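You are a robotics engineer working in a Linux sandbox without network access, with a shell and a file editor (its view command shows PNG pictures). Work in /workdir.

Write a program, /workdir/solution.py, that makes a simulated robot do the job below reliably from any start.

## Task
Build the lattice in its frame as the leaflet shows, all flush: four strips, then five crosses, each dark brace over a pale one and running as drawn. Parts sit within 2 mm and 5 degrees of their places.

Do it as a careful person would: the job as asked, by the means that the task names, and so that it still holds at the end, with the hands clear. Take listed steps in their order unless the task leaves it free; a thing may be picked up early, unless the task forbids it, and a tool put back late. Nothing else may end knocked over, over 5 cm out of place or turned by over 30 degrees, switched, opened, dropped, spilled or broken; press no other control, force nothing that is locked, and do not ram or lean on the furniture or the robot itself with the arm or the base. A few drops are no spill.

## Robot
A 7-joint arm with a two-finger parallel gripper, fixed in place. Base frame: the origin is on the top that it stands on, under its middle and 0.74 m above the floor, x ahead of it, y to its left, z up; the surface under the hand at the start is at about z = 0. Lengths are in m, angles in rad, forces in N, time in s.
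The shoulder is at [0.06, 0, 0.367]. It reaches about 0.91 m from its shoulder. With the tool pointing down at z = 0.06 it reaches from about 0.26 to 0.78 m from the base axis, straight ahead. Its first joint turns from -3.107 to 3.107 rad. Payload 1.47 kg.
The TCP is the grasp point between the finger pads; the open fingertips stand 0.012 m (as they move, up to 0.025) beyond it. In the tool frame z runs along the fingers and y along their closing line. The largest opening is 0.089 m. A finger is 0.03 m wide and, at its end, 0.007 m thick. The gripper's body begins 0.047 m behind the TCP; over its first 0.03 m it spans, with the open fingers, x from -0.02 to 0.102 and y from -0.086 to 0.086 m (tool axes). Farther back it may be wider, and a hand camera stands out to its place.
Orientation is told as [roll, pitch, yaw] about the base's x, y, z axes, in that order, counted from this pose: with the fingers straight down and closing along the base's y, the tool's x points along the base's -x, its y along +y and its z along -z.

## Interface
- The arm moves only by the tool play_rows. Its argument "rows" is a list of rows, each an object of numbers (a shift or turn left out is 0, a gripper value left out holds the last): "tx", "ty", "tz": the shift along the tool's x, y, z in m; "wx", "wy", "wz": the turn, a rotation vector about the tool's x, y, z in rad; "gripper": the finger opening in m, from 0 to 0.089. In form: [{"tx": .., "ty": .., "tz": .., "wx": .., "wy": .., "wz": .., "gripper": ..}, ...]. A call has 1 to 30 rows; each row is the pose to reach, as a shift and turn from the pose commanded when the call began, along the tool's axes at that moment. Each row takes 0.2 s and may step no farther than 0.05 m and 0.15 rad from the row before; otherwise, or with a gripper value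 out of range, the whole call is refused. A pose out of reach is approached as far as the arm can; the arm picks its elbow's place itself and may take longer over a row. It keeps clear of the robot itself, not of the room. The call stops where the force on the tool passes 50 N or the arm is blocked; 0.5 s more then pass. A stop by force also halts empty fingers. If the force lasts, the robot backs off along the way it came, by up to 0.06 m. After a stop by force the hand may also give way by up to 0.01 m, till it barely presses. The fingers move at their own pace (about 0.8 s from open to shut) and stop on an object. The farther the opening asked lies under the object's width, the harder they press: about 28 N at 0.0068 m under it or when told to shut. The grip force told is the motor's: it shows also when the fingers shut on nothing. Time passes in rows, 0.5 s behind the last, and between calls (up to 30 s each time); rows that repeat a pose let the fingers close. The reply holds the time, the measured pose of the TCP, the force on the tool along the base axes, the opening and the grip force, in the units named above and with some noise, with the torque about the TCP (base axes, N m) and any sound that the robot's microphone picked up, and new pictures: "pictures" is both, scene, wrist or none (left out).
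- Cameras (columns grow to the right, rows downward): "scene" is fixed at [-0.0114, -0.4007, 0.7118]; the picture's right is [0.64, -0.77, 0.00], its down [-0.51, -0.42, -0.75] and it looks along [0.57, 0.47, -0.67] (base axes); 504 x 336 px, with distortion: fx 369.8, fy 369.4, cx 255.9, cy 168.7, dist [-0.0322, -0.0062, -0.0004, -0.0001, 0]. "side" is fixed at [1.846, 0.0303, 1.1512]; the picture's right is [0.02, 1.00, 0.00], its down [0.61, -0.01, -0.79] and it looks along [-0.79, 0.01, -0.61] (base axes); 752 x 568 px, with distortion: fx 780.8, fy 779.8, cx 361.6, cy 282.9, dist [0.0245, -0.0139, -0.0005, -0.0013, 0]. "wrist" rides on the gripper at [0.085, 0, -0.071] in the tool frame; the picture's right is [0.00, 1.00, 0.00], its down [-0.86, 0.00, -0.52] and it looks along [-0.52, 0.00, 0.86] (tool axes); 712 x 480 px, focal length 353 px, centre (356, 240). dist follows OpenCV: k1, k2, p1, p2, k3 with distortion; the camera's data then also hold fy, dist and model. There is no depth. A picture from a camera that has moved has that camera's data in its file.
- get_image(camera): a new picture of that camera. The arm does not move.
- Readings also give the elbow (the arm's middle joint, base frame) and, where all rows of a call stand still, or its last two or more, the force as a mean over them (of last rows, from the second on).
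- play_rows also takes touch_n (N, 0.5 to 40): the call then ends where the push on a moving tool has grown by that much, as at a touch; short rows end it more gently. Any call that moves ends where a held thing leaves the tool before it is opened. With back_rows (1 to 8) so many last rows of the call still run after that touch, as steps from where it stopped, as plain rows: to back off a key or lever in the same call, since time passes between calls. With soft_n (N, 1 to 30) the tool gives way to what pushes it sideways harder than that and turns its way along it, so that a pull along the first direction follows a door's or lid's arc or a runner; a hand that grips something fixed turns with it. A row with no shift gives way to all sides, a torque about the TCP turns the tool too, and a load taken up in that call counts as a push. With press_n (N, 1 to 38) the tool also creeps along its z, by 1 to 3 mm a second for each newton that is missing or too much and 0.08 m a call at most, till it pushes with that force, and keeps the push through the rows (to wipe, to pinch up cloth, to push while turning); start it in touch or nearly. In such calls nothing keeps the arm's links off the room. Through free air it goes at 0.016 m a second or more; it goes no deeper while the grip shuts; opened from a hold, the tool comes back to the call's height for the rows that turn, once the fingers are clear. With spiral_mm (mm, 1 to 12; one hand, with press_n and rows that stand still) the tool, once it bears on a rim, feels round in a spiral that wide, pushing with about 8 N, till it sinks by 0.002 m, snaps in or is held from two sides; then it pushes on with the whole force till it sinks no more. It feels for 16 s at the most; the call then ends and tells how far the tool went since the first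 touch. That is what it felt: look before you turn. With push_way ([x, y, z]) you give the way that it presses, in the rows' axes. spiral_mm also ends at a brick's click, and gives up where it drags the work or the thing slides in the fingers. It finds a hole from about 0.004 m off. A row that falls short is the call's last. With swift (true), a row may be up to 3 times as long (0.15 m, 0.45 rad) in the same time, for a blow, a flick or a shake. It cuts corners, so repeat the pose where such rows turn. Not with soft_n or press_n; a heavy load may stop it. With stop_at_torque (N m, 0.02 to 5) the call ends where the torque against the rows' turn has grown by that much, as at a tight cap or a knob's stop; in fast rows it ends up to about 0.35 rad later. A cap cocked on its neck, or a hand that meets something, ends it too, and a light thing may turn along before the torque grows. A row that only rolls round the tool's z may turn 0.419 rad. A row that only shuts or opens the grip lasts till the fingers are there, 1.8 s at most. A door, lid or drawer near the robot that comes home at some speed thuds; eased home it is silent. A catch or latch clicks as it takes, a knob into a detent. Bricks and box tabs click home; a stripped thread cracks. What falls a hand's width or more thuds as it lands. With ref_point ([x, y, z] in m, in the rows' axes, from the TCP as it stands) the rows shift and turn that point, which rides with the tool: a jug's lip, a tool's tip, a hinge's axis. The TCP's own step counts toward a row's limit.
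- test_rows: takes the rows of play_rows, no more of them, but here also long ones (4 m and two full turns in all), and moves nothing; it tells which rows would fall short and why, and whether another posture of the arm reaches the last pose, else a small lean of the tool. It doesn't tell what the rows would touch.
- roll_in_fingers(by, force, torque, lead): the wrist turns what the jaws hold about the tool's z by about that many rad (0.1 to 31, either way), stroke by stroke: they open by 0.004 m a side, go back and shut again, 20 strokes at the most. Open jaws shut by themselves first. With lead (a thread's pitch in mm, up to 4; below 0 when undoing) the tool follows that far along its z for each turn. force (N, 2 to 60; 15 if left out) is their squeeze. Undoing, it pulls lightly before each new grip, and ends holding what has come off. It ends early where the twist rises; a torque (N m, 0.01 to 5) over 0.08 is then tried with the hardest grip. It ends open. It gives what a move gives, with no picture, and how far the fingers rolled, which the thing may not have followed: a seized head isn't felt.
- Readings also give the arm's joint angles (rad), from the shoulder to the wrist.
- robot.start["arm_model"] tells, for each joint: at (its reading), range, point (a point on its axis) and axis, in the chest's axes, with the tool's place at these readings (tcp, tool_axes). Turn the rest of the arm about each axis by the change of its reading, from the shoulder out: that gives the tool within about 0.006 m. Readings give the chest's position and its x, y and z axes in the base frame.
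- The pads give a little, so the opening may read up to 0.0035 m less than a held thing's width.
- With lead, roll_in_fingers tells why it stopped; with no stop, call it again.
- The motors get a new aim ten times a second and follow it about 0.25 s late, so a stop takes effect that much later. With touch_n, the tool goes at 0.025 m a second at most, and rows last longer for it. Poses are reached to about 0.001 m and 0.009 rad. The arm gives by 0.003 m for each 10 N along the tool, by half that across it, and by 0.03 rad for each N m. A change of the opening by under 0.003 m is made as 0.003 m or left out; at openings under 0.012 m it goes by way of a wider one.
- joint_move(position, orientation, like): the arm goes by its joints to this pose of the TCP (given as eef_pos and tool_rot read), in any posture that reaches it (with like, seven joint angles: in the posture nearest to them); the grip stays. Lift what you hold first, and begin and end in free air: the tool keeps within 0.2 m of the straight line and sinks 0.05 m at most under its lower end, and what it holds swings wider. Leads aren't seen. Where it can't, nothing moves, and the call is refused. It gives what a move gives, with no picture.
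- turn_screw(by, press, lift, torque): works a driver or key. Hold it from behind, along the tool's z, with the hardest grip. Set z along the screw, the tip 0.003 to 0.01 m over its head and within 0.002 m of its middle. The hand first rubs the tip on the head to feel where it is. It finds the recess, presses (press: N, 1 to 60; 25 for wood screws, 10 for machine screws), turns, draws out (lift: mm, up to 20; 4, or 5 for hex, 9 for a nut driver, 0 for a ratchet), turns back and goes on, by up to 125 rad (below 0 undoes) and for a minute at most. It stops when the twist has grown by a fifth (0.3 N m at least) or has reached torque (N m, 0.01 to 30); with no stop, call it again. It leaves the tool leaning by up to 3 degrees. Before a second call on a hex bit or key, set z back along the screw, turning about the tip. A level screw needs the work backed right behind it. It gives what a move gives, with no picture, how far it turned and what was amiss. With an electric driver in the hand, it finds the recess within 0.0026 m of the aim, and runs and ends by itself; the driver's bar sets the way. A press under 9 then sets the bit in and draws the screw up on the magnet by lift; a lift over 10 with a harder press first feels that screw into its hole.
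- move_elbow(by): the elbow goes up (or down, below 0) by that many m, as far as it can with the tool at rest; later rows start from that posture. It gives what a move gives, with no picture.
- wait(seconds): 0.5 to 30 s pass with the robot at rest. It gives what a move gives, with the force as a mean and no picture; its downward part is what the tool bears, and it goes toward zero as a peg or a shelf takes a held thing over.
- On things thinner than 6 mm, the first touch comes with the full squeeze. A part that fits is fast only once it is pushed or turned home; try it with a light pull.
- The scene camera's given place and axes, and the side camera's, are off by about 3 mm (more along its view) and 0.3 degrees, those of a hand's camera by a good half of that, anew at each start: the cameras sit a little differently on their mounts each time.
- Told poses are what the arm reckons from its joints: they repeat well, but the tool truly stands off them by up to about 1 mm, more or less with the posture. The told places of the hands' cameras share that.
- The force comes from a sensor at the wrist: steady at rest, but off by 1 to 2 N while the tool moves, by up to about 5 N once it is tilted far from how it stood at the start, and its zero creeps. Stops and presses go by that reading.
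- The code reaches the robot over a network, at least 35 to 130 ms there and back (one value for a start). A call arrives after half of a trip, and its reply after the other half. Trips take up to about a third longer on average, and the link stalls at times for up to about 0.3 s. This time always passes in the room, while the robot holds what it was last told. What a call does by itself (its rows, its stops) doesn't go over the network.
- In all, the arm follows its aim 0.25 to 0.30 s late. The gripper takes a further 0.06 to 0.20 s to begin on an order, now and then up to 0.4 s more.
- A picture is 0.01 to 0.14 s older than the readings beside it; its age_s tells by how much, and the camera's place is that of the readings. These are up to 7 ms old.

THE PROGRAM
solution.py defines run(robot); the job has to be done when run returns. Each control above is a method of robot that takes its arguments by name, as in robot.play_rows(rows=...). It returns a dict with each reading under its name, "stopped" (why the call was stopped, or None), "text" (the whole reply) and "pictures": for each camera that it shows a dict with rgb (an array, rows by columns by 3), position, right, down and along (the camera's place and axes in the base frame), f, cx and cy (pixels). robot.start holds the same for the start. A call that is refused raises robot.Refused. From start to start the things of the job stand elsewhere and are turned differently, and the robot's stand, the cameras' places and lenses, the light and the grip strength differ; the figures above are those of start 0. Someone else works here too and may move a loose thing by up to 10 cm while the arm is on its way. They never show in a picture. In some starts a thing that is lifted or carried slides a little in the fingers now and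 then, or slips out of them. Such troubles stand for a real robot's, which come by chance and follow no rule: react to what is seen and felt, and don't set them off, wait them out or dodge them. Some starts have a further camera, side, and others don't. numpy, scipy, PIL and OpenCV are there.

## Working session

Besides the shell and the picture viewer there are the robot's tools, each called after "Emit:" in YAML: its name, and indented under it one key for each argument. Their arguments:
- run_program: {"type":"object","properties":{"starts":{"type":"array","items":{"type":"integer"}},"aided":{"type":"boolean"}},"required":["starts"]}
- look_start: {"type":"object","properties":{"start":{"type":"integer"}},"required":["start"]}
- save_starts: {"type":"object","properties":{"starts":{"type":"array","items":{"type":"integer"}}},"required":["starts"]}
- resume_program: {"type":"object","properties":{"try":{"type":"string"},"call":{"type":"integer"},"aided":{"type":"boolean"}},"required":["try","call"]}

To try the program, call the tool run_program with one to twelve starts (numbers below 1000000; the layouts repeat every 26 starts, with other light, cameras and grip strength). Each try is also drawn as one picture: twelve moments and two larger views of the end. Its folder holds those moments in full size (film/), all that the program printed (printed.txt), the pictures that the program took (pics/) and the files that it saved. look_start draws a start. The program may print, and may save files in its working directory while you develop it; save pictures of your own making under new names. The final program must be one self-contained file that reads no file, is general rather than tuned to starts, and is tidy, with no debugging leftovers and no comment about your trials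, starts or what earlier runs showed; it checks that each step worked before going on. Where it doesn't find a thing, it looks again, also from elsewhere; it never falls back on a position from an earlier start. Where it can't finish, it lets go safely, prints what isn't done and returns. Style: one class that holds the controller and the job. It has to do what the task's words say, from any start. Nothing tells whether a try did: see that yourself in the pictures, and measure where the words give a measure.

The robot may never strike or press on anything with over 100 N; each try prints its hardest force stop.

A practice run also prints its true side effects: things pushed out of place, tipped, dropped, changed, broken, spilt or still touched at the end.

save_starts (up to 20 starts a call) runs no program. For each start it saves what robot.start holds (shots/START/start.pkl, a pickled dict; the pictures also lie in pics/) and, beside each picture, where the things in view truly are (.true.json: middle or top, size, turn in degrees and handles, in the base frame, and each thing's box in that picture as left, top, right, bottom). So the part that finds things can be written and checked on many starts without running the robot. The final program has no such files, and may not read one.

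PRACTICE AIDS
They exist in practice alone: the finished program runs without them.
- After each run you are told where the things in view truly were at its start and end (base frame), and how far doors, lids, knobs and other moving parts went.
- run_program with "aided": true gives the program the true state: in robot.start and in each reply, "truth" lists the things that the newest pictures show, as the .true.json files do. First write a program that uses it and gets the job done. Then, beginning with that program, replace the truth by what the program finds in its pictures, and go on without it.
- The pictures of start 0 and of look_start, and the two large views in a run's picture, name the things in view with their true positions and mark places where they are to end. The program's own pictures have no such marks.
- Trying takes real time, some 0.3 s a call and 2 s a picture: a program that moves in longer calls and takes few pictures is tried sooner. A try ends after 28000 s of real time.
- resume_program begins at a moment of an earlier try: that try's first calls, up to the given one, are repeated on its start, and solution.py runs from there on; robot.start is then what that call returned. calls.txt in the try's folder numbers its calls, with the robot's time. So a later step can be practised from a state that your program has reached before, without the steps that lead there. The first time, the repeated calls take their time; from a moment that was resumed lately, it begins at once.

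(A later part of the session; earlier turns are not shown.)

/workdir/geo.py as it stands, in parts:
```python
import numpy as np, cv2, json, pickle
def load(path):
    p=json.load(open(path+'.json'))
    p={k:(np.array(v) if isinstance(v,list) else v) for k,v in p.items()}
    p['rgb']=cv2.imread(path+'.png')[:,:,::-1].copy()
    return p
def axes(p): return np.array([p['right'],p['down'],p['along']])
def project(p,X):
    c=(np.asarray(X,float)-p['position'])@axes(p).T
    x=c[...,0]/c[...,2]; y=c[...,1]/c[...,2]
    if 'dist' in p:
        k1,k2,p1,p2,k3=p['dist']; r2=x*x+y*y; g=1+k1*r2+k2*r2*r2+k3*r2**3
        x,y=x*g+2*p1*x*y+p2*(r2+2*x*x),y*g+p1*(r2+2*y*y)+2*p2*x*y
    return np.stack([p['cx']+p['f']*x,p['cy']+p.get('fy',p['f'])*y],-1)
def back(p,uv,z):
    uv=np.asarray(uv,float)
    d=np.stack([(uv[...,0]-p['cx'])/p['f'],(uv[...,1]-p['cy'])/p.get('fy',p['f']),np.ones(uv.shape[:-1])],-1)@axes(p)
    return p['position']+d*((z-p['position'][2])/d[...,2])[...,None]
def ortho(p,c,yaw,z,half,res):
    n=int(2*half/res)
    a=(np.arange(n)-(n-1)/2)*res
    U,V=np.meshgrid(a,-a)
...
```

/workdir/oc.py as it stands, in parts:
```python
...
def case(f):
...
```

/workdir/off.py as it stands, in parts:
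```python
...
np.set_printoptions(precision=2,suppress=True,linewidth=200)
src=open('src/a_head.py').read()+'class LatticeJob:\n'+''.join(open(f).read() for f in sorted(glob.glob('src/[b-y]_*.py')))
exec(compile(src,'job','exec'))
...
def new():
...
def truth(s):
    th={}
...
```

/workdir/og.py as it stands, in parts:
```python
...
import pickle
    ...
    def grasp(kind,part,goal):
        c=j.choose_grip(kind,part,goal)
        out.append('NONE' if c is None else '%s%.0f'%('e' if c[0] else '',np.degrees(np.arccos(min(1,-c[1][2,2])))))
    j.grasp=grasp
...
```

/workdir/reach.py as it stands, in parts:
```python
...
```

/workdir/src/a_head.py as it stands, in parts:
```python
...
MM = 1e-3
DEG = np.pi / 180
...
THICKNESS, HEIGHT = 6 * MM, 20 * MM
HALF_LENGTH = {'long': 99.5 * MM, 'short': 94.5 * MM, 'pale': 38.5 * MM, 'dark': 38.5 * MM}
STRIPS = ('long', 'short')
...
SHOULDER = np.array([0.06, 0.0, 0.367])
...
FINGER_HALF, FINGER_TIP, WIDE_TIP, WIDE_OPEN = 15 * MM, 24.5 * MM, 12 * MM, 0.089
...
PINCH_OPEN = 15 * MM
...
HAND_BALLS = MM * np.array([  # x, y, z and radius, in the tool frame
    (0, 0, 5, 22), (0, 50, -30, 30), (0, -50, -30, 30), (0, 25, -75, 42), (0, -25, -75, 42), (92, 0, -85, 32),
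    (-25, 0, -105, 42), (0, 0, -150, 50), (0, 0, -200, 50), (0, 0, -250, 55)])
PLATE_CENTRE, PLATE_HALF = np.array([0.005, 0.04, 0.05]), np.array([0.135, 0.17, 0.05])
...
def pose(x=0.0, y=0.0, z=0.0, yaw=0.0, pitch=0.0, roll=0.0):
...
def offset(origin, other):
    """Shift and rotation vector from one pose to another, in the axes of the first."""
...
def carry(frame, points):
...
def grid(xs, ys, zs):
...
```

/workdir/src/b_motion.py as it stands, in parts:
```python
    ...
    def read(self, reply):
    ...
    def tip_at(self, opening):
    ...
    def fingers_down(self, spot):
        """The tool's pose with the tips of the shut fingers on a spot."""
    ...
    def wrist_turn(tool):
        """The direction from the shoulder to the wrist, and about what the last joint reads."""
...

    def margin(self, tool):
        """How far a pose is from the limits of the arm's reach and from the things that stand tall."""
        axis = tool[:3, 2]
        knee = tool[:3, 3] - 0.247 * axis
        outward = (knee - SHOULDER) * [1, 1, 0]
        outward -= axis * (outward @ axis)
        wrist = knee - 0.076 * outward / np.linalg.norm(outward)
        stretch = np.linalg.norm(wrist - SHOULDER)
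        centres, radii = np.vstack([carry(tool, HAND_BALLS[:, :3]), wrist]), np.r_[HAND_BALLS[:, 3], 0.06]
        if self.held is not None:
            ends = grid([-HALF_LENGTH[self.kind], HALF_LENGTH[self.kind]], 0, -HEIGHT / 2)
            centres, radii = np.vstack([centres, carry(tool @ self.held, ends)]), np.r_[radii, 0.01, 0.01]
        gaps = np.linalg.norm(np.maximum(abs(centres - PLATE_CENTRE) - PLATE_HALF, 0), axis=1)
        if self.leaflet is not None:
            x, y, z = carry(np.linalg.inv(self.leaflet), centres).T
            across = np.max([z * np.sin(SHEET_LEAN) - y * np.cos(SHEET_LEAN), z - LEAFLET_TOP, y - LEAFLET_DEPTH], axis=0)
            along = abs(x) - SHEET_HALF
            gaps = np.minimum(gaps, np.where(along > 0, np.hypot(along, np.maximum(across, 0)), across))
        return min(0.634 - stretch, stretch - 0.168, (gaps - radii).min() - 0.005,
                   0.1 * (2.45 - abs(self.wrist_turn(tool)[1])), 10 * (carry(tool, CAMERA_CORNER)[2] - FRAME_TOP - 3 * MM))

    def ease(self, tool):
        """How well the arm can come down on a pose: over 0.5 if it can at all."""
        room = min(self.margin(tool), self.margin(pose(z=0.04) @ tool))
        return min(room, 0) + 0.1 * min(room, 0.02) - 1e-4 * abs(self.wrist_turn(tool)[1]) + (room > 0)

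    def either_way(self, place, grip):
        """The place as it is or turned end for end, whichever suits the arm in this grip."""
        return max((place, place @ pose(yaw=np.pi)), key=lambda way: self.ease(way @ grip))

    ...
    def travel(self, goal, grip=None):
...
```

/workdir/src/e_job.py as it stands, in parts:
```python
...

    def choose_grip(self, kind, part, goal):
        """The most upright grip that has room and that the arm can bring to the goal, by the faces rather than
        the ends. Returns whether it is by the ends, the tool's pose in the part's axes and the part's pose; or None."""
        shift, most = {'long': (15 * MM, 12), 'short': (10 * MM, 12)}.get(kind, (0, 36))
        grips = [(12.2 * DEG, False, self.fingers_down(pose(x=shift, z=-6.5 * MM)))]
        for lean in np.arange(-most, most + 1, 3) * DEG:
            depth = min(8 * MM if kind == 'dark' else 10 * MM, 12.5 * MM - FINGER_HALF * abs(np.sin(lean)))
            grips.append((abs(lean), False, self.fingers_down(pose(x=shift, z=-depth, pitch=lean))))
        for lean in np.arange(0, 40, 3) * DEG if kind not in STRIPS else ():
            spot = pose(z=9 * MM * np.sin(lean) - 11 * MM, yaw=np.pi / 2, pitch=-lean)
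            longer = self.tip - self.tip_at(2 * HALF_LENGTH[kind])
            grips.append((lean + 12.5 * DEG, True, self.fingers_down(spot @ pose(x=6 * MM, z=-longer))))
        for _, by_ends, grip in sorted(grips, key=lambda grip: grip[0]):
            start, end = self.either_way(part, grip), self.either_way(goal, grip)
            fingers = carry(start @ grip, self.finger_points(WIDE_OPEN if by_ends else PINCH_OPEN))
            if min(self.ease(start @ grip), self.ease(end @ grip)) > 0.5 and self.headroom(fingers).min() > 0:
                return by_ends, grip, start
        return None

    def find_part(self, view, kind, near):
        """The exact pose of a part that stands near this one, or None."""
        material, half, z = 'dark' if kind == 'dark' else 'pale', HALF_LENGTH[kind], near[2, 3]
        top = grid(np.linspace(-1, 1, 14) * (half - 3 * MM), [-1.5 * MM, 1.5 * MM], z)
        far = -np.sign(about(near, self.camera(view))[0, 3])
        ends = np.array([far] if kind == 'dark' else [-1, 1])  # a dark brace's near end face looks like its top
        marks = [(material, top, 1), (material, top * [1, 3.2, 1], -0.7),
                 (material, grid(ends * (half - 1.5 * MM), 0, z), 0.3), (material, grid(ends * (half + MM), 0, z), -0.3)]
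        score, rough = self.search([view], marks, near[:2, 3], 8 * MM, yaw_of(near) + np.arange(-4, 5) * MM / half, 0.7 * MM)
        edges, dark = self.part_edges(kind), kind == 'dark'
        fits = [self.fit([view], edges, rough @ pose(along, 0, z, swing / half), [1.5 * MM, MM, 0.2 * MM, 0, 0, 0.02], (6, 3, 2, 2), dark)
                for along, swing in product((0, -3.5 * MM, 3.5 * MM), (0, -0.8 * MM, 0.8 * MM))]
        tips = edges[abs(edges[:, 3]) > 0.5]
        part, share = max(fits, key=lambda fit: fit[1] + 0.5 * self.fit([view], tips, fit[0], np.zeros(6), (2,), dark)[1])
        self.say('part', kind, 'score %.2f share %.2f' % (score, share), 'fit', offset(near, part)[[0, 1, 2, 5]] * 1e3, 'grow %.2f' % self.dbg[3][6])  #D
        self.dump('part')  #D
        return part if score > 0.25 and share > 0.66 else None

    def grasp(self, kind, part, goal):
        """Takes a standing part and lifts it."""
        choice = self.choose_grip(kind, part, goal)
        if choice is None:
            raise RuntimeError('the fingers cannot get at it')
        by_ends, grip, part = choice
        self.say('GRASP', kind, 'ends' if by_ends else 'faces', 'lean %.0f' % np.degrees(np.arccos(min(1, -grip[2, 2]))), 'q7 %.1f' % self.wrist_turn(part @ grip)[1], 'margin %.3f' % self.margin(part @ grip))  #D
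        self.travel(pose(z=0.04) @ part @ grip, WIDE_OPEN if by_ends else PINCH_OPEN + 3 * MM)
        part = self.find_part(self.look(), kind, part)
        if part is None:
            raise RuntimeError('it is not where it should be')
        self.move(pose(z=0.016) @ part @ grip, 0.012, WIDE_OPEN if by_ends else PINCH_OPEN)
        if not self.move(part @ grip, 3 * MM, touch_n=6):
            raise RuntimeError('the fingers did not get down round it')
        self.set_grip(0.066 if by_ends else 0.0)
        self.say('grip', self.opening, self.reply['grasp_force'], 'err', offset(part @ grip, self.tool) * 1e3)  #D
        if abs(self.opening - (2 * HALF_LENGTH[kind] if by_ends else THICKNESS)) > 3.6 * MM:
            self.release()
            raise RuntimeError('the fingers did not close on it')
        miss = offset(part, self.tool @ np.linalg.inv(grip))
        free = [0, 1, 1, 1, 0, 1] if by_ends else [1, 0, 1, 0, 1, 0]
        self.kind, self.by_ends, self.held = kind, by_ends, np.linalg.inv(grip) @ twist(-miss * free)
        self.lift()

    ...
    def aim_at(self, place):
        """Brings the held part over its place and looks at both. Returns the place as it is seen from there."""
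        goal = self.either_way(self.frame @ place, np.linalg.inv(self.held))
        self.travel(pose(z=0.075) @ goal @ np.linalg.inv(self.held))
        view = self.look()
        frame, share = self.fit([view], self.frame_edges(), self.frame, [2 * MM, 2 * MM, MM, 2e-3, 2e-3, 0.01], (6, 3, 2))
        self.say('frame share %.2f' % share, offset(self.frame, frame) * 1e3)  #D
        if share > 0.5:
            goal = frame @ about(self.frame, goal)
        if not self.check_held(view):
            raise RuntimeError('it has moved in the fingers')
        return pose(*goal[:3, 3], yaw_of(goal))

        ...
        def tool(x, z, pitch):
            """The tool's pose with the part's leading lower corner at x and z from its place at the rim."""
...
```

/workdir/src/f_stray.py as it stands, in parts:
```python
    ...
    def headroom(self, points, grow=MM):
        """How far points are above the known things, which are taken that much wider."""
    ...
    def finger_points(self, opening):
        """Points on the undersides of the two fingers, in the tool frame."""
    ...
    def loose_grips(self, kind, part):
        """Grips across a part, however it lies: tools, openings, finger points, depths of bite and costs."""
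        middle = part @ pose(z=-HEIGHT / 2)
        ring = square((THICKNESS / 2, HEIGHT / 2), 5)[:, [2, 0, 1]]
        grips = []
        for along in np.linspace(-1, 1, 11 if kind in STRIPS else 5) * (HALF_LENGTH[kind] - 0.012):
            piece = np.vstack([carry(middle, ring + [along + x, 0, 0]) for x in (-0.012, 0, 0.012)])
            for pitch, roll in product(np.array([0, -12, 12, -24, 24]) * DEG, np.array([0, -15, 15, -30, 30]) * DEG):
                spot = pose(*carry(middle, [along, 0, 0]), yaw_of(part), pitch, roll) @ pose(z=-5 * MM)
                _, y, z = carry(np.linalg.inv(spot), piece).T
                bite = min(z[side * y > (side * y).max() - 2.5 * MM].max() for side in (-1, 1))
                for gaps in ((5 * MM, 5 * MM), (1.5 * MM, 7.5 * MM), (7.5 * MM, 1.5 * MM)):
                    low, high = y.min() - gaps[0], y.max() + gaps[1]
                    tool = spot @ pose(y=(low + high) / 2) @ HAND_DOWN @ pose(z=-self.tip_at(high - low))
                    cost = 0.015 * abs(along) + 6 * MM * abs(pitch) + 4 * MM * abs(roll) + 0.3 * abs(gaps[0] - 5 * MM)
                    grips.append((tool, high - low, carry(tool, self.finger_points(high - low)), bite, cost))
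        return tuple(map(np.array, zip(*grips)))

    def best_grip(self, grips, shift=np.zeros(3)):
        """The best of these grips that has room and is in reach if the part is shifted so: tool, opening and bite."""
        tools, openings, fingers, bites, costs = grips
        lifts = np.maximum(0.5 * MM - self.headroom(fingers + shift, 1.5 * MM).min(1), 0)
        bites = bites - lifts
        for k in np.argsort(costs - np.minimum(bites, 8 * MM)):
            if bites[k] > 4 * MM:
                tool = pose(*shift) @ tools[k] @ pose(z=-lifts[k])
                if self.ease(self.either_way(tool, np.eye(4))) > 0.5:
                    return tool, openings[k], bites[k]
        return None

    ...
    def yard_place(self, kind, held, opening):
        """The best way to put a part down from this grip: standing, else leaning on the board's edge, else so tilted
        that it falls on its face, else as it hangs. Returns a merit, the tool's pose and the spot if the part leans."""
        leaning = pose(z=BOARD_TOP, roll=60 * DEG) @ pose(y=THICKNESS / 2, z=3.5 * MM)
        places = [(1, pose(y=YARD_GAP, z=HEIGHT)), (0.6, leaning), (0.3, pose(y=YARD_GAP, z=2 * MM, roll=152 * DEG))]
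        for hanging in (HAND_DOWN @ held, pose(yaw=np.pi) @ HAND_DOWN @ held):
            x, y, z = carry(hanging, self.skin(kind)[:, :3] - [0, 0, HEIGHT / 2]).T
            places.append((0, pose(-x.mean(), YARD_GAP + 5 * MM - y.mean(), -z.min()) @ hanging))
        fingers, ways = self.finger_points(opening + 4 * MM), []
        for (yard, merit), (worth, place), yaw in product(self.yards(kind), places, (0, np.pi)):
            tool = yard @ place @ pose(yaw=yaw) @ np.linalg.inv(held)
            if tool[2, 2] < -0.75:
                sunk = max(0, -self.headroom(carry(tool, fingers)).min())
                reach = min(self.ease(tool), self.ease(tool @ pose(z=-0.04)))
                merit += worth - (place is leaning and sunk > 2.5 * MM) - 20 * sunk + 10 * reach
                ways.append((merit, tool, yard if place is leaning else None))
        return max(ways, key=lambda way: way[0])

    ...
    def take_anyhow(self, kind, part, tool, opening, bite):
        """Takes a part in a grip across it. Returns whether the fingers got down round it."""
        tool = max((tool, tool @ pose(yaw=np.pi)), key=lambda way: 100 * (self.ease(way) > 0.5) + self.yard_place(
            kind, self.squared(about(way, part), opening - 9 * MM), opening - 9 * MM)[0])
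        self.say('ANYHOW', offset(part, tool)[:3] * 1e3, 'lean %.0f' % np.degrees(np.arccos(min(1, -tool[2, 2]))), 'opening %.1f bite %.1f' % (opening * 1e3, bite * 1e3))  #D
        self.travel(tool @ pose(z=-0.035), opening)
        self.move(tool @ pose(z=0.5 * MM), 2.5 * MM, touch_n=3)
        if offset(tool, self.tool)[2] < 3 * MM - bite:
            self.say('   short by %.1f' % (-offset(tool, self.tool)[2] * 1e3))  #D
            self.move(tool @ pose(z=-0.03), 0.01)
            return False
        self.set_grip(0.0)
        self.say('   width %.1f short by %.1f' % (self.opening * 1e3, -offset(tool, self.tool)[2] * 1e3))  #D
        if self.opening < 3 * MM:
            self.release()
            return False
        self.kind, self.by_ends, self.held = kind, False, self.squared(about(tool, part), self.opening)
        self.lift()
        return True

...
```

```bash
cd /workdir && python3 reach.py | sed -n '22p;26p' | cut -c1-400; python3 - <<'E'
from off import *
import pickle
R=pickle.load(open('v/layouts.pkl','rb'))
def parts(j,tool):
    axis = tool[:3, 2]; knee = tool[:3, 3] - 0.247 * axis
    outward = (knee - SHOULDER) * [1, 1, 0]; outward -= axis * (outward @ axis)
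    wrist = knee - 0.076 * outward / np.linalg.norm(outward); stretch = np.linalg.norm(wrist - SHOULDER)
    centres, radii = np.vstack([carry(tool, HAND_BALLS[:, :3]), wrist]), np.r_[HAND_BALLS[:, 3], 0.06]
    gaps = np.linalg.norm(np.maximum(abs(centres - PLATE_CENTRE) - PLATE_HALF, 0), axis=1)-radii
    return '%.0f plate %.0f(%d) q7 %.1f'%(stretch*1e3,gaps.min()*1e3,gaps.argmin(),j.wrist_turn(tool)[1])
j=new(); j.jaw=np.eye(4)
t=max([t for t in truth(21) if t['name'].startswith('short')],key=lambda t:np.hypot(*t['centre'][:2])); print(t['centre'],t['yaw'])
P=pose(*t['centre'][:2],.028,t['yaw']*DEG)
for shift in (-.06,-.01,.01,.06):
  print(shift,[parts(j,P@j.fingers_down(pose(shift,0,-(.0125-.015*abs(np.sin(l*DEG))),pitch=l*DEG))).split()[0] for l in (-24,-12,-6,0,6,12,24)],[parts(j,P@j.fingers_down(pose(shift,0,-.01,roll=l*DEG))).split()[0] for l in (-4,-2,2,4)])
P=pose(.170,.133,.028,-128*DEG)
for yaw in (0,np.pi):
  for l in (-36,-30,-24,-18,18,24,30,36):
    T=P@pose(yaw=yaw)@j.fingers_down(pose(0,0,-(.0125-.015*abs(np.sin(l*DEG))),pitch=l*DEG)); print(yaw,l,parts(j,T),'|',parts(j,pose(z=.04)@T))
E
```

```text
21 short f12 f5:0 e3
25 dark  f4 f5:1 e4 | dark  f8 f5:6 e12 | dark  f10 f5:9 e19 | dark  f11 f5:10 e24
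[0.765, -0.153, 0.018] -115.0
-0.06 ['707', '684', '674', '666', '658', '652', '644'] ['683', '674', '657', '648']
-0.01 ['688', '668', '659', '653', '647', '642', '638'] ['670', '661', '644', '635']
0.01 ['680', '662', '654', '648', '643', '639', '636'] ['666', '657', '639', '630']
0.06 ['665', '650', '644', '640', '636', '634', '635'] ['658', '648', '630', '622']
0 -36 282 plate -20(1) q7 3.1 | 273 plate -17(1) q7 3.1
0 -30 253 plate -23(1) q7 3.1 | 244 plate -17(1) q7 3.1
0 -24 224 plate -26(1) q7 3.1 | 215 plate -18(1) q7 3.1
0 -18 195 plate -29(1) q7 3.1 | 186 plate -18(1) q7 3.1
0 18 113 plate -32(5) q7 3.1 | 74 plate -18(1) q7 3.1
0 24 128 plate -32(5) q7 3.1 | 88 plate -19(1) q7 3.1
0 30 149 plate -33(3) q7 3.0 | 110 plate -20(5) q7 3.0
0 36 171 plate -37(3) q7 2.8 | 134 plate -32(5) q7 2.8
3.141592653589793 -36 171 plate -37(4) q7 -0.4 | 134 plate -22(2) q7 -0.4
3.141592653589793 -30 149 plate -33(4) q7 -0.1 | 110 plate -20(2) q7 -0.1
3.141592653589793 -24 128 plate -30(2) q7 -0.1 | 88 plate -19(2) q7 -0.1
3.141592653589793 -18 113 plate -30(2) q7 -0.1 | 74 plate -18(2) q7 -0.1
3.141592653589793 18 195 plate -29(2) q7 -0.0 | 186 plate -18(2) q7 -0.0
3.141592653589793 24 224 plate -26(2) q7 -0.0 | 215 plate -18(2) q7 -0.0
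3.141592653589793 30 253 plate -23(2) q7 -0.0 | 244 plate -17(2) q7 -0.0
3.141592653589793 36 282 plate -20(2) q7 -0.0 | 273 plate -17(2) q7 -0.0
```

```bash
cd /workdir && python3 - <<'E'
s=open('src/e_job.py').read()
a=s.index("    def choose_grip"); b=s.index("    def find_part")
s=s[:a]+'''    def grips(self, kind):
        """The grips for setting a part in, best first: whether by the ends, and the tool's pose in the part's axes."""
        shift, most = {'long': (15 * MM, 12), 'short': (10 * MM, 12)}.get(kind, (0, 36))
        grips = [(12.2 * DEG, False, self.fingers_down(pose(x=shift, z=-6.5 * MM)))]
        for lean in np.arange(-most, most + 1, 3) * DEG:
            depth = min(8 * MM if kind == 'dark' else 10 * MM, 12.5 * MM - FINGER_HALF * abs(np.sin(lean)))
            grips.append((abs(lean), False, self.fingers_down(pose(x=shift, z=-depth, pitch=lean))))
        for lean in np.arange(0, 40, 3) * DEG if kind not in STRIPS else ():
            spot = pose(z=9 * MM * np.sin(lean) - 11 * MM, yaw=np.pi / 2, pitch=-lean)
            longer = self.tip - self.tip_at(2 * HALF_LENGTH[kind])
            grips.append((lean + 12.5 * DEG, True, self.fingers_down(spot @ pose(x=6 * MM, z=-longer))))
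        return [grip[1:] for grip in sorted(grips, key=lambda grip: grip[0])]

    def choose_grip(self, kind, part, goal):
        """The best grip that has room and that the arm can bring to the goal, or None.

        With it come the part's pose, end for end as it suits, and a slight tilt if the arm needs that to reach it.
        """
        for roll, (by_ends, grip) in product((0, -3 * DEG, 3 * DEG), self.grips(kind)):
            tilt = pose(z=-HEIGHT, roll=roll) @ pose(z=HEIGHT)
            opening = WIDE_OPEN if by_ends else PINCH_OPEN
            start, end = self.either_way(part, tilt @ grip, opening), self.either_way(goal, grip, opening)
            if (min(self.ease(start @ tilt @ grip, opening), self.ease(end @ grip, opening)) > 0.5
                    and self.headroom(carry(start @ tilt @ grip, self.finger_points(opening))).min() > 0):
                return by_ends, grip, start, tilt
        return None

'''+s[b:]
s=s.replace("        by_ends, grip, part = choice\n","        by_ends, grip, part, tilt = choice\n")
s=s.replace("'margin %.3f' % self.margin(part @ grip))","'margin %.3f' % self.margin(part @ tilt @ grip, WIDE_OPEN if by_ends else PINCH_OPEN), 'tilt %.0f' % (tilt[2, 1] / DEG))")
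s=s.replace("self.travel(pose(z=0.04) @ part @ grip, WIDE","self.travel(pose(z=0.04) @ part @ tilt @ grip, WIDE")
s=s.replace("""            raise RuntimeError('it is not where it should be')
""","""            raise RuntimeError('it is not where it should be')
        part = part @ tilt
""")
s=s.replace("goal = self.either_way(self.frame @ place, np.linalg.inv(self.held))","goal = self.either_way(self.frame @ place, np.linalg.inv(self.held), self.opening)")
open('src/e_job.py','w').write(s)

s=open('src/b_motion.py').read()
s=s.replace("def margin(self, tool):","def margin(self, tool, opening=WIDE_OPEN):")
s=s.replace("""        centres, radii = np.vstack([carry(tool, HAND_BALLS[:, :3]), wrist]), np.r_[HAND_BALLS[:, 3], 0.06]
""","""        hand = np.vstack([HAND_BALLS[:, :3], grid(0, np.array([-1, 1]) * (opening / 2 + 6 * MM), -0.03)])
        centres, radii = np.vstack([carry(tool, hand), wrist]), np.r_[HAND_BALLS[:, 3], 0.03, 0.03, 0.06]
""")
s=s.replace("def ease(self, tool):","def ease(self, tool, opening=PINCH_OPEN):").replace("room = min(self.margin(tool), self.margin(pose(z=0.04) @ tool))","room = min(self.margin(tool, opening), self.margin(pose(z=0.04) @ tool, opening))")
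s=s.replace("def either_way(self, place, grip):","def either_way(self, place, grip, opening=PINCH_OPEN):").replace("key=lambda way: self.ease(way @ grip))","key=lambda way: self.ease(way @ grip, opening))")
open('src/b_motion.py','w').write(s)
s=open('src/a_head.py').read()
s=s.replace("""    (0, 0, 5, 22), (0, 50, -30, 30), (0, -50, -30, 30), (0, 25, -75, 42), (0, -25, -75, 42), (92, 0, -85, 32),
    (-25, 0, -105, 42), (0, 0, -150, 50), (0, 0, -200, 50), (0, 0, -250, 55)])""","""    (0, 0, 5, 22), (0, 25, -75, 42), (0, -25, -75, 42), (92, 0, -85, 32), (-25, 0, -105, 42),
    (0, 0, -150, 50), (0, 0, -200, 50), (0, 0, -250, 55)])""")
open('src/a_head.py','w').write(s)
s=open('src/f_stray.py').read()
s=s.replace("if self.ease(self.either_way(tool, np.eye(4))) > 0.5:","if self.ease(self.either_way(tool, np.eye(4), openings[k]), openings[k]) > 0.5:")
s=s.replace("reach = min(self.ease(tool), self.ease(tool @ pose(z=-0.04)))","reach = min(self.ease(tool, opening), self.ease(tool @ pose(z=-0.04), opening))")
s=s.replace("100 * (self.ease(way) > 0.5)","100 * (self.ease(way, opening) > 0.5)")
s=s.replace("np.array([0, -12, 12, -24, 24]) * DEG, np.array([0, -15","np.arange(-36, 37, 12) * DEG, np.array([0, -15")
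open('src/f_stray.py','w').write(s)
E
sed -i "s/'%s%.0f'%('e' if c\[0\] else '',/'%s%.0f'%(('e' if c[0] else '')+('t' if c[3][2,1] else ''),/" og.py; python3 og.py | grep -v " 0 0 0 0 | 0 0 0 0 0 | 0 0 0 0 0"; python3 - <<'E'
from oc import *
j=case('runs/025_start25/case707.pkl'); P=pose(.168,.134,.028,-128*DEG)
g=j.best_grip(j.loose_grips('dark',P)); print(g and (offset(P,g[0]),g[1:],np.degrees(np.arccos(-g[0][2,2]))))
E
```

```text
0 0 0 0 0 | 0 0 0 e12 e21 | 0 0 0 e9 e15
1 0 0 0 0 | 0 0 9 21 e30 | 0 0 0 0 6
2 0 0 0 0 | 0 0 0 15 e18 | 0 0 0 0 e9
3 0 0 0 0 | 0 0 0 e6 e12 | 0 0 0 e12 e21
4 0 0 0 3 | 0 0 0 0 0 | 0 0 0 0 0
6 0 0 0 0 | 0 0 0 12 e15 | 0 0 0 0 e9
7 0 0 0 0 | 0 0 9 21 e30 | 0 0 0 0 6
8 0 0 0 3 | 0 0 0 0 3 | 0 0 0 0 0
10 0 0 0 0 | 0 0 12 e15 e27 | 0 0 0 6 e12
12 0 0 0 0 | 0 0 3 24 e21 | 0 0 0 0 e9
13 0 0 9 12 | 0 0 3 18 e21 | 0 0 0 0 15
14 0 0 3 6 | 0 0 0 12 e15 | 0 0 0 0 e6
15 0 0 0 3 | 0 0 0 0 0 | 0 0 0 0 0
16 0 0 0 0 | 0 3 12 18 33 | 0 0 0 0 3
17 0 0 0 0 | 0 0 0 0 e6 | 0 0 0 0 e6
18 0 0 3 6 | 0 0 0 0 21 | 0 0 0 0 0
21 0 0 0 t6 | 0 0 0 0 0 | 0 0 0 0 0
22 0 0 0 0 | 0 0 0 0 0 | 0 0 0 6 9
23 0 0 0 0 | 0 0 0 15 e18 | 0 0 0 0 6
25 0 0 0 0 | 0 0 0 0 3 | 6 12 15 15 NONE
(array([-0.04, -0.  ,  0.01,  3.07,  0.  ,  0.65]), (np.float64(0.016000000000000014), np.float64(0.01184751735898558)), np.float64(23.999999999999957))
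```

```bash
cd /workdir; ls; wc -l src/*; cat build.py; cat exp.py
```

```text
base.py
build.py
col.py
exp.py
geo.py
kin.py
lay.py
leaf.py
meas.py
meas2.py
mkbase.py
mont.py
o1.py
o2.py
o3.py
o4.py
o5.py
o6.py
o7.py
o8.py
o9.py
oa.py
oc.py
off.py
og.py
op.py
opl.py
oy.py
pics
reach.py
rec.py
runs
shots
solution.py
src
start0
t.py
tab.py
v
x
  138 src/a_head.py
  217 src/b_motion.py
  202 src/c_vision.py
  179 src/d_survey.py
  203 src/e_job.py
  355 src/f_stray.py
  103 src/g_run.py
 1397 total
import glob,sys
src=open('src/a_head.py').read()+'class LatticeJob:\n'+''.join(open(f).read() for f in sorted(glob.glob('src/[b-y]_*.py')))
if len(sys.argv)>1: src=''.join(l for l in src.splitlines(True) if not l.rstrip().endswith('#D'))
compile(src,'s','exec'); open('solution.py','w').write(src); print(len(src.splitlines()),'lines')
import sys,subprocess
subprocess.run(['python3','build.py'])
s=open('solution.py').read().replace('LatticeJob(robot).run()','Exp(robot).run()')+'\n\n'+open(sys.argv[1]).read()
compile(s,'s','exec'); open('solution.py','w').write(s)
```

```bash
cd /workdir; cat src/a_head* src/b_motion*
```

```text
"""Builds the door lattice in its frame: four strips, then five crosses of a pale and a dark brace.

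Poses are 4 x 4 matrices in the base frame. The frame's pose lies in the middle of its top, with x
along the long strips. A part's pose lies in the middle of its upper edge, with x along its length.
"""
from contextlib import suppress
from itertools import product

import cv2
import numpy as np
from scipy.ndimage import gaussian_filter1d
from scipy.optimize import least_squares
from scipy.spatial.transform import Rotation

MM = 1e-3
DEG = np.pi / 180

# Frame, parts, racks and leaflet.
FRAME_TOP, BOARD_TOP = 32 * MM, 12 * MM
FRAME_INNER, FRAME_OUTER, BOARD_HALF = 90 * MM, 108 * MM, 128 * MM
RIM_MIDDLE = (FRAME_INNER + FRAME_OUTER) / 2
CLEAT_TOP, CLEAT_HALF = 23 * MM, (41 * MM, 8 * MM)
STRIP_OFFSET, CELL_PITCH, NOTCH_HALF = 31 * MM, 62 * MM, 3.95 * MM
THICKNESS, HEIGHT = 6 * MM, 20 * MM
HALF_LENGTH = {'long': 99.5 * MM, 'short': 94.5 * MM, 'pale': 38.5 * MM, 'dark': 38.5 * MM}
STRIPS = ('long', 'short')
NOTCHES = {'long': (-STRIP_OFFSET, STRIP_OFFSET), 'short': (-STRIP_OFFSET, STRIP_OFFSET), 'pale': (0,), 'dark': (0,)}
NOTCHED_ON_TOP = ('long', 'pale')
END_PLAY = 0.55 * MM
NAMES = {'long': 'long strip', 'short': 'short strip', 'pale': 'pale brace', 'dark': 'dark brace'}
RACK_TOP, RACKED_TOP, RACK_PITCH = 14 * MM, 28 * MM, 34 * MM
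RACK_HALF = {'strips': (75 * MM, 70 * MM), 'braces': (95 * MM, 87 * MM)}
RACK_PLACES = {
    'strips': [(kind, 0.0, row * RACK_PITCH)
               for kind, row in (('long', 1.5), ('long', 0.5), ('short', -0.5), ('short', -1.5))],
    'braces': [(kind, x, row * RACK_PITCH)
               for kind, x in (('pale', -55 * MM), ('dark', 55 * MM)) for row in range(-2, 3)],
}
SHEET_HALF, SHEET_LEAN, LEAFLET_TOP, LEAFLET_DEPTH = 0.21, 30 * DEG, 0.267, 0.195
PLAN_CENTRE, PLAN_SCALE = (0.1255, 0.0665), 0.404

# Robot.
SHOULDER = np.array([0.06, 0.0, 0.367])
HAND_DOWN = np.diag([1.0, -1.0, -1.0, 1.0])
READING_ZERO = np.diag([-1.0, 1.0, -1.0])
FINGER_HALF, FINGER_TIP, WIDE_TIP, WIDE_OPEN = 15 * MM, 24.5 * MM, 12 * MM, 0.089
CAMERA_SEAT, CAMERA_CORNER = (0.085, 0.0, -0.071), (0.102, 0.0, -0.047)
PINCH_OPEN = 15 * MM
FINGER_SHAPE = (((1.2, 1.5), (9, 1.5), (9, -45), (1.2, -45)), ((3, -15), (15.5, -15), (15.5, -50), (3, -50)),
                ((5, -40), (15, -40), (36, -64), (12, -66)))  # mm out from the pad, mm beyond the tip
HAND_BALLS = MM * np.array([  # x, y, z and radius, in the tool frame
    (0, 0, 5, 22), (0, 25, -75, 42), (0, -25, -75, 42), (92, 0, -85, 32), (-25, 0, -105, 42),
    (0, 0, -150, 50), (0, 0, -200, 50), (0, 0, -250, 55)])
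PLATE_CENTRE, PLATE_HALF = np.array([0.005, 0.04, 0.05]), np.array([0.135, 0.17, 0.05])
AIM_SCATTER = np.array([0.8 * MM] * 3 + [0.006] * 3)
SIDE_STIFFNESS = 6.7 / MM
TRAVEL_HEIGHT, HIGH = 0.1, 0.36
YARD_GAP = 28 * MM  # from the board's edge to where a part is put down

# Colour steps that lead into a lit top face, and into a dark or shaded face.
INTO_LIGHT = np.array([[0.8, 0.2, 0.0], [0.0, 0.0, 0.0]])
INTO_SHADE = np.array([[0.0, -1.0, 0.0], [1.0, -1.0, 0.0]])
BOARD_COLOUR = np.array([140.0, 185.0, 152.0])


def material_of(kind):
    return 'dark' if kind == 'dark' else 'wood'


def pose(x=0.0, y=0.0, z=0.0, yaw=0.0, pitch=0.0, roll=0.0):
    out = np.eye(4)
    out[:3, :3] = Rotation.from_euler('xyz', [roll, pitch, yaw]).as_matrix()
    out[:3, 3] = x, y, z
    return out


def twist(step):
    """The pose of a shift and a rotation vector."""
    out = np.eye(4)
    out[:3, :3] = Rotation.from_rotvec(step[3:6]).as_matrix()
    out[:3, 3] = step[:3]
    return out


def offset(origin, other):
    """Shift and rotation vector from one pose to another, in the axes of the first."""
    step = about(origin, other)
    return np.r_[step[:3, 3], Rotation.from_matrix(step[:3, :3]).as_rotvec()]


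def carry(frame, points):
    return np.asarray(points) @ frame[:3, :3].T + frame[:3, 3]


def yaw_of(frame):
    return np.arctan2(frame[1, 0], frame[0, 0])


def wrap(angle):
    return (angle + np.pi) % (2 * np.pi) - np.pi


def about(origin, other):
    """A pose in the axes of another."""
    return np.linalg.inv(origin) @ other


def ramp(value, low, high):
    return np.clip((value - low) / (high - low), 0, 1)


def grid(xs, ys, zs):
    return np.stack(np.meshgrid(xs, ys, zs, indexing='ij'), -1).reshape(-1, 3)


def square(half, count, z=0.0):
    """Points round a rectangle."""
    a, b = np.broadcast_to(half, 2)
    t = np.linspace(-1, 1, count)
    return np.vstack([grid(a * t, [-b, b], z), grid([-a, a], b * t[1:-1], z)])


def outline(corners, spacing):
    """Points on a chain of edges that has its face on the left, each with its outward normal."""
    rows = []
    for a, b in zip(np.array(corners[:-1]), np.array(corners[1:])):
        length = np.linalg.norm(b - a)
        along = (b - a) / length
        rim = min(0.3 * length, 2.5 * MM)
        for s in np.linspace(rim, length - rim, max(3, int(length / spacing))):
            rows.append([*(a + s * along), 0, along[1], -along[0], 0])
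    return np.array(rows)


def turned(edges, frame):
    return np.c_[carry(frame, edges[:, :3]), edges[:, 3:] @ frame[:3, :3].T]


    """The controller and the job. A step that fails raises RuntimeError."""

    def __init__(self, robot):
        self.robot = robot
        self.mount = np.eye(4)              # the wrist camera's true seat, from its told one
        self.gain = np.ones(3, np.float32)  # its colour balance
        self.tip = FINGER_TIP               # how far the shut fingers reach beyond the TCP
        self.jaw = np.eye(4)                # the middle between the pads, in the tool frame
        self.frame = self.leaflet = None
        self.first_views = []               # the bench before anything was moved
        self.racks = {}
        self.taken = set()                  # the racks' places that are empty
        self.todo, self.done = [], []       # the steps: each a kind of part with its place in the frame
        self.held = None                    # the held part's pose in the tool frame
        self.kind, self.by_ends = None, False
        self.stray = None                   # where the part in work last was, once it is out of its rack
        self.random = np.random.default_rng(0)
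        self.read(robot.start)
        self.aim = self.tool
        self.n = 0  #D
        np.set_printoptions(precision=2, suppress=True, linewidth=200)  #D

    def say(self, *a):  #D
        print('[%d %.0fs]' % (self.n, self.reply['time_s']), *a)  #D
  #D
    def dump(self, tag):  #D
        views, traces, gaps, x = self.dbg  #D
        im = np.clip(views[0]['rgb'][:, :, ::-1], 0, 255).astype(np.uint8).copy()  #D
        for h, g in zip(traces[0][1], gaps):  #D
            cv2.circle(im, tuple(np.round(h).astype(int)), 1, (255, 0, 0) if abs(g) < .8 else (0, 0, 255), -1)  #D
        for t in self.reply.get('truth', []) if tag == 'held' else []:  #D
            if t['name'].startswith(self.kind) and np.linalg.norm(np.array(t['centre']) - self.tool[:3, 3]) < 0.055 and t['centre'][2] > .03: self.say('   TRUE', (np.array(t['centre']) - carry(self.tool @ self.held, [0, 0, -0.01])) @ (self.tool @ self.held)[:3, :3] * 1e3, t['tilt'], t['foot_top_z'])  #D
        cv2.imwrite('d%03d_%s.jpg' % (self.n, tag), im)  #D
  #D
    # ------------------------------------------------------------------ moving

    def read(self, reply):
        self.reply = reply
        self.tool = pose(*reply['eef_pos'], *reply['tool_rot'][::-1])
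        self.tool[:3, :3] = self.tool[:3, :3] @ READING_ZERO
        self.opening = reply['gripper_width']
        self.force = np.array(reply.get('mean force', reply['ft_force']), float)

    def command(self, control, goal, **arguments):
        """Calls a control that moves the arm and watches the held part. Returns whether the goal was reached."""
        try:
            self.read(control(**arguments))
        except self.robot.Refused as refusal:
            raise RuntimeError(f'a move was refused: {refusal}') from refusal
        self.n += 1  #D
        reached = not self.reply['stopped'] and 'out of reach' not in self.reply['text']
        if not reached: self.say('stop', str(self.reply['stopped'])[:60], self.force, self.tool[:3, 3] * 1e3, [k for k in self.reply if 'reach' in k])  #D
        self.aim = goal if reached else self.tool
        if self.held is not None:
            self.stray = carry(self.tool, self.held[:3, 3])
            if self.opening < (0.07 if self.by_ends else 3 * MM) or 'left the tool' in str(self.reply['stopped']):
                self.held = None
                raise RuntimeError('it slipped out of the fingers')
        return reached

    def play(self, poses, grip=None, **options):
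        rows = [dict(zip(('tx', 'ty', 'tz', 'wx', 'wy', 'wz'), map(float, offset(self.aim, p)))) for p in poses]
        if grip is not None:
            rows[0]['gripper'] = float(grip)
        return self.command(self.robot.play_rows, poses[-1], rows=rows, **options)

    def jump(self, tool):
        """Goes to a pose by the joints, into the posture with the elbow up."""
        bearing, turn = self.wrist_turn(tool)
        angles = Rotation.from_matrix(tool[:3, :3] @ READING_ZERO).as_euler('xyz')
        self.command(self.robot.joint_move, tool, position=tool[:3, 3].tolist(), orientation=angles.tolist(),
                     like=[float(bearing), 0, 0, 2.1, 0, 1.1, float(turn)])

    @staticmethod
    def line(start, goal, step, turn=0.13):
        change = offset(start, goal)
        count = int(max(np.linalg.norm(change[:3]) / step, np.linalg.norm(change[3:]) / turn)) + 1
        return [start @ twist(change * k / count) for k in range(1, count + 1)]

    def follow(self, poses, grip=None, **options):
        return all(self.play(poses[k:k + 20], grip, **options) for k in range(0, len(poses), 20))

    def move(self, goal, step=0.03, grip=None, **options):
        return self.follow(self.line(self.aim, goal, step) + [goal] * 2, grip, **options)

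    def trim(self):
        """In free air, draws the aim toward the measured pose: stops leave the two apart."""
        error = offset(self.aim, self.tool)
        usual = np.clip(error, -AIM_SCATTER, AIM_SCATTER)
        self.aim = self.aim @ twist(np.where(abs(error) > 1.5 * AIM_SCATTER, error, error - 0.75 * usual))

        self.play([self.aim] * 4, opening)

    def rise(self, height, step=0.015):
        if self.aim[2, 3] < height - MM:
            self.move(pose(z=height - self.aim[2, 3]) @ self.aim, step)
            self.trim()

    def tip_at(self, opening):
        return self.tip - (FINGER_TIP - WIDE_TIP) * (opening / WIDE_OPEN) ** 2.5

    def fingers_down(self, spot):
        """The tool's pose with the tips of the shut fingers on a spot."""
        return spot @ HAND_DOWN @ pose(z=-self.tip) @ np.linalg.inv(self.jaw)

    @staticmethod
    def wrist_turn(tool):
        """The direction from the shoulder to the wrist, and about what the last joint reads."""
        wrist = tool[:3, 3] - 0.247 * tool[:3, 2] - SHOULDER
        bearing = np.arctan2(wrist[1], wrist[0])
        return bearing, wrap(bearing - yaw_of(tool))

    def margin(self, tool, opening=WIDE_OPEN):
        """How far a pose is from the limits of the arm's reach and from the things that stand tall."""
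        axis = tool[:3, 2]
        knee = tool[:3, 3] - 0.247 * axis
        outward = (knee - SHOULDER) * [1, 1, 0]
        outward -= axis * (outward @ axis)
        wrist = knee - 0.076 * outward / np.linalg.norm(outward)
        stretch = np.linalg.norm(wrist - SHOULDER)
        hand = np.vstack([HAND_BALLS[:, :3], grid(0, np.array([-1, 1]) * (opening / 2 + 6 * MM), -0.03)])
        centres, radii = np.vstack([carry(tool, hand), wrist]), np.r_[HAND_BALLS[:, 3], 0.03, 0.03, 0.06]
        if self.held is not None:
            ends = grid([-HALF_LENGTH[self.kind], HALF_LENGTH[self.kind]], 0, -HEIGHT / 2)
            centres, radii = np.vstack([centres, carry(tool @ self.held, ends)]), np.r_[radii, 0.01, 0.01]
        gaps = np.linalg.norm(np.maximum(abs(centres - PLATE_CENTRE) - PLATE_HALF, 0), axis=1)
        if self.leaflet is not None:
            x, y, z = carry(np.linalg.inv(self.leaflet), centres).T
            across = np.max([z * np.sin(SHEET_LEAN) - y * np.cos(SHEET_LEAN), z - LEAFLET_TOP, y - LEAFLET_DEPTH], axis=0)
            along = abs(x) - SHEET_HALF
            gaps = np.minimum(gaps, np.where(along > 0, np.hypot(along, np.maximum(across, 0)), across))
        return min(0.634 - stretch, stretch - 0.168, (gaps - radii).min() - 0.005,
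                   0.1 * (2.45 - abs(self.wrist_turn(tool)[1])), 10 * (carry(tool, CAMERA_CORNER)[2] - FRAME_TOP - 3 * MM))

    def ease(self, tool, opening=PINCH_OPEN):
        """How well the arm can come down on a pose: over 0.5 if it can at all."""
        room = min(self.margin(tool, opening), self.margin(pose(z=0.04) @ tool, opening))
        return min(room, 0) + 0.1 * min(room, 0.02) - 1e-4 * abs(self.wrist_turn(tool)[1]) + (room > 0)

    def either_way(self, place, grip, opening=PINCH_OPEN):
        """The place as it is or turned end for end, whichever suits the arm in this grip."""
        return max((place, place @ pose(yaw=np.pi)), key=lambda way: self.ease(way @ grip, opening))

    def sweep(self, start, goal):
        """Poses along a straight line, with the hand turning the way that the last joint allows."""
        yaws = [np.subtract(*self.wrist_turn(end)) for end in (start, goal)]
        leans = [pose(yaw=-yaw) @ pose(*-end[:3, 3]) @ end for yaw, end in zip(yaws, (start, goal))]
        shift, lean = goal[:3, 3] - start[:3, 3], offset(*leans)
        count = int(max(np.linalg.norm(shift) / 0.035, (abs(yaws[1] - yaws[0]) + np.linalg.norm(lean)) / 0.13)) + 1
        return [pose(*start[:3, 3] + shift * s, yaws[0] + (yaws[1] - yaws[0]) * s) @ leans[0] @ twist(lean * s)
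                for s in np.arange(1, count + 1) / count]

    def route(self, goal):
        """The lowest clear way to a pose, above the things on the bench."""
        routes = []
        for height in (TRAVEL_HEIGHT, 0.2, HIGH):
            ends = [pose(z=max(0, height - end[2, 3])) @ end for end in (self.aim, goal)]
            hubs = [pose(*self.frame[:2, 3] - end[:2, 3]) @ end for end in ends]
            for stops in (ends, [ends[0], *hubs, ends[1]]):
                stops = [self.aim, *stops, goal]
                routes.append([p for a, b in zip(stops, stops[1:]) for p in self.sweep(a, b)] + [goal])
        allowed = min(0, self.margin(self.aim), self.margin(goal)) - 3 * MM
        return max(routes, key=lambda poses: min(allowed, *map(self.margin, poses)))

    def untangle(self):
        """Goes high above the frame and there, by the joints, back into the usual posture."""
        self.say('UNTANGLE', self.reply['joint angles'])  #D
        x, y = self.frame[:2, 3]
        self.rise(0.2)
        self.move(pose(*[x, y, HIGH] - self.aim[:3, 3]) @ self.aim)
        self.jump(pose(x, y, HIGH, np.arctan2(y, x - SHOULDER[0])) @ HAND_DOWN)

    def travel(self, goal, grip=None):
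        if abs(self.reply['joint angles'][2]) > 0.6 and self.aim[2, 3] > TRAVEL_HEIGHT - 0.02:
            self.command(self.robot.move_elbow, self.aim, by=0.1)
        if not self.follow(self.route(goal), grip):
            self.untangle()
            if not self.follow(self.route(goal), grip):
                raise RuntimeError('the arm was stopped on its way')
        self.trim()

    def look(self):
        reply = self.robot.get_image(camera='wrist')
        self.n += 1  #D
        self.reply = dict(self.reply, truth=reply.get('truth', []))  #D
        return self.make_view(reply['pictures']['wrist'], self.opening)

    def stations(self, point, height):
        """Poses from which the camera sees a point: each with the slopes of its line of sight and a cost."""
        options = []
        for z, turn, ahead, aside in product({height, max(height, 0.25), max(height, HIGH)}, np.arange(12) * np.pi / 6,
                                             (0.45, 0.25), (0, -0.35, 0.35)):
            drop = z - CAMERA_SEAT[2] - point[2]
            eye = pose(*point[:2], z, turn) @ pose(drop * ahead, drop * aside)
            tool = eye @ pose(-CAMERA_SEAT[0]) @ HAND_DOWN
            slopes = (eye[:2, 3] - point[:2]) / drop
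            hidden = (abs(point[:2] + slopes * 2 * PLATE_HALF[2] - PLATE_CENTRE[:2]) < PLATE_HALF[:2] + 0.02).all()
            options.append((tool, slopes, 100 * max(0, 0.01 - self.margin(tool)) + 3 * (z - height) + 0.4 * abs(aside) + hidden))
        return options

    def look_at(self, point, height, yaw):
        """Takes a picture of a point from as near to this height and this side as the arm can get."""
        wanted = 0.45 * np.array([np.cos(yaw), np.sin(yaw)])
        self.travel(min(self.stations(point, height), key=lambda s: s[2] + np.linalg.norm(s[1] - wanted))[0], WIDE_OPEN)
        return self.look()

    def look_round(self, point, height, count):
        """Takes pictures of a point from sides that lie as far apart as the arm's reach allows."""
        options, chosen, views = self.stations(point, height), [], []
        for _ in range(count):
            chosen.append(min(options, key=lambda s: s[2] - min((np.linalg.norm(s[1] - c[1]) for c in chosen), default=0)))
        for tool, _, _ in sorted(chosen, key=lambda s: self.wrist_turn(s[0])[1], reverse=bool(self.wrist_turn(self.aim)[1] > 0)):
            self.travel(tool, WIDE_OPEN)
            views.append(self.look())
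        return views
```

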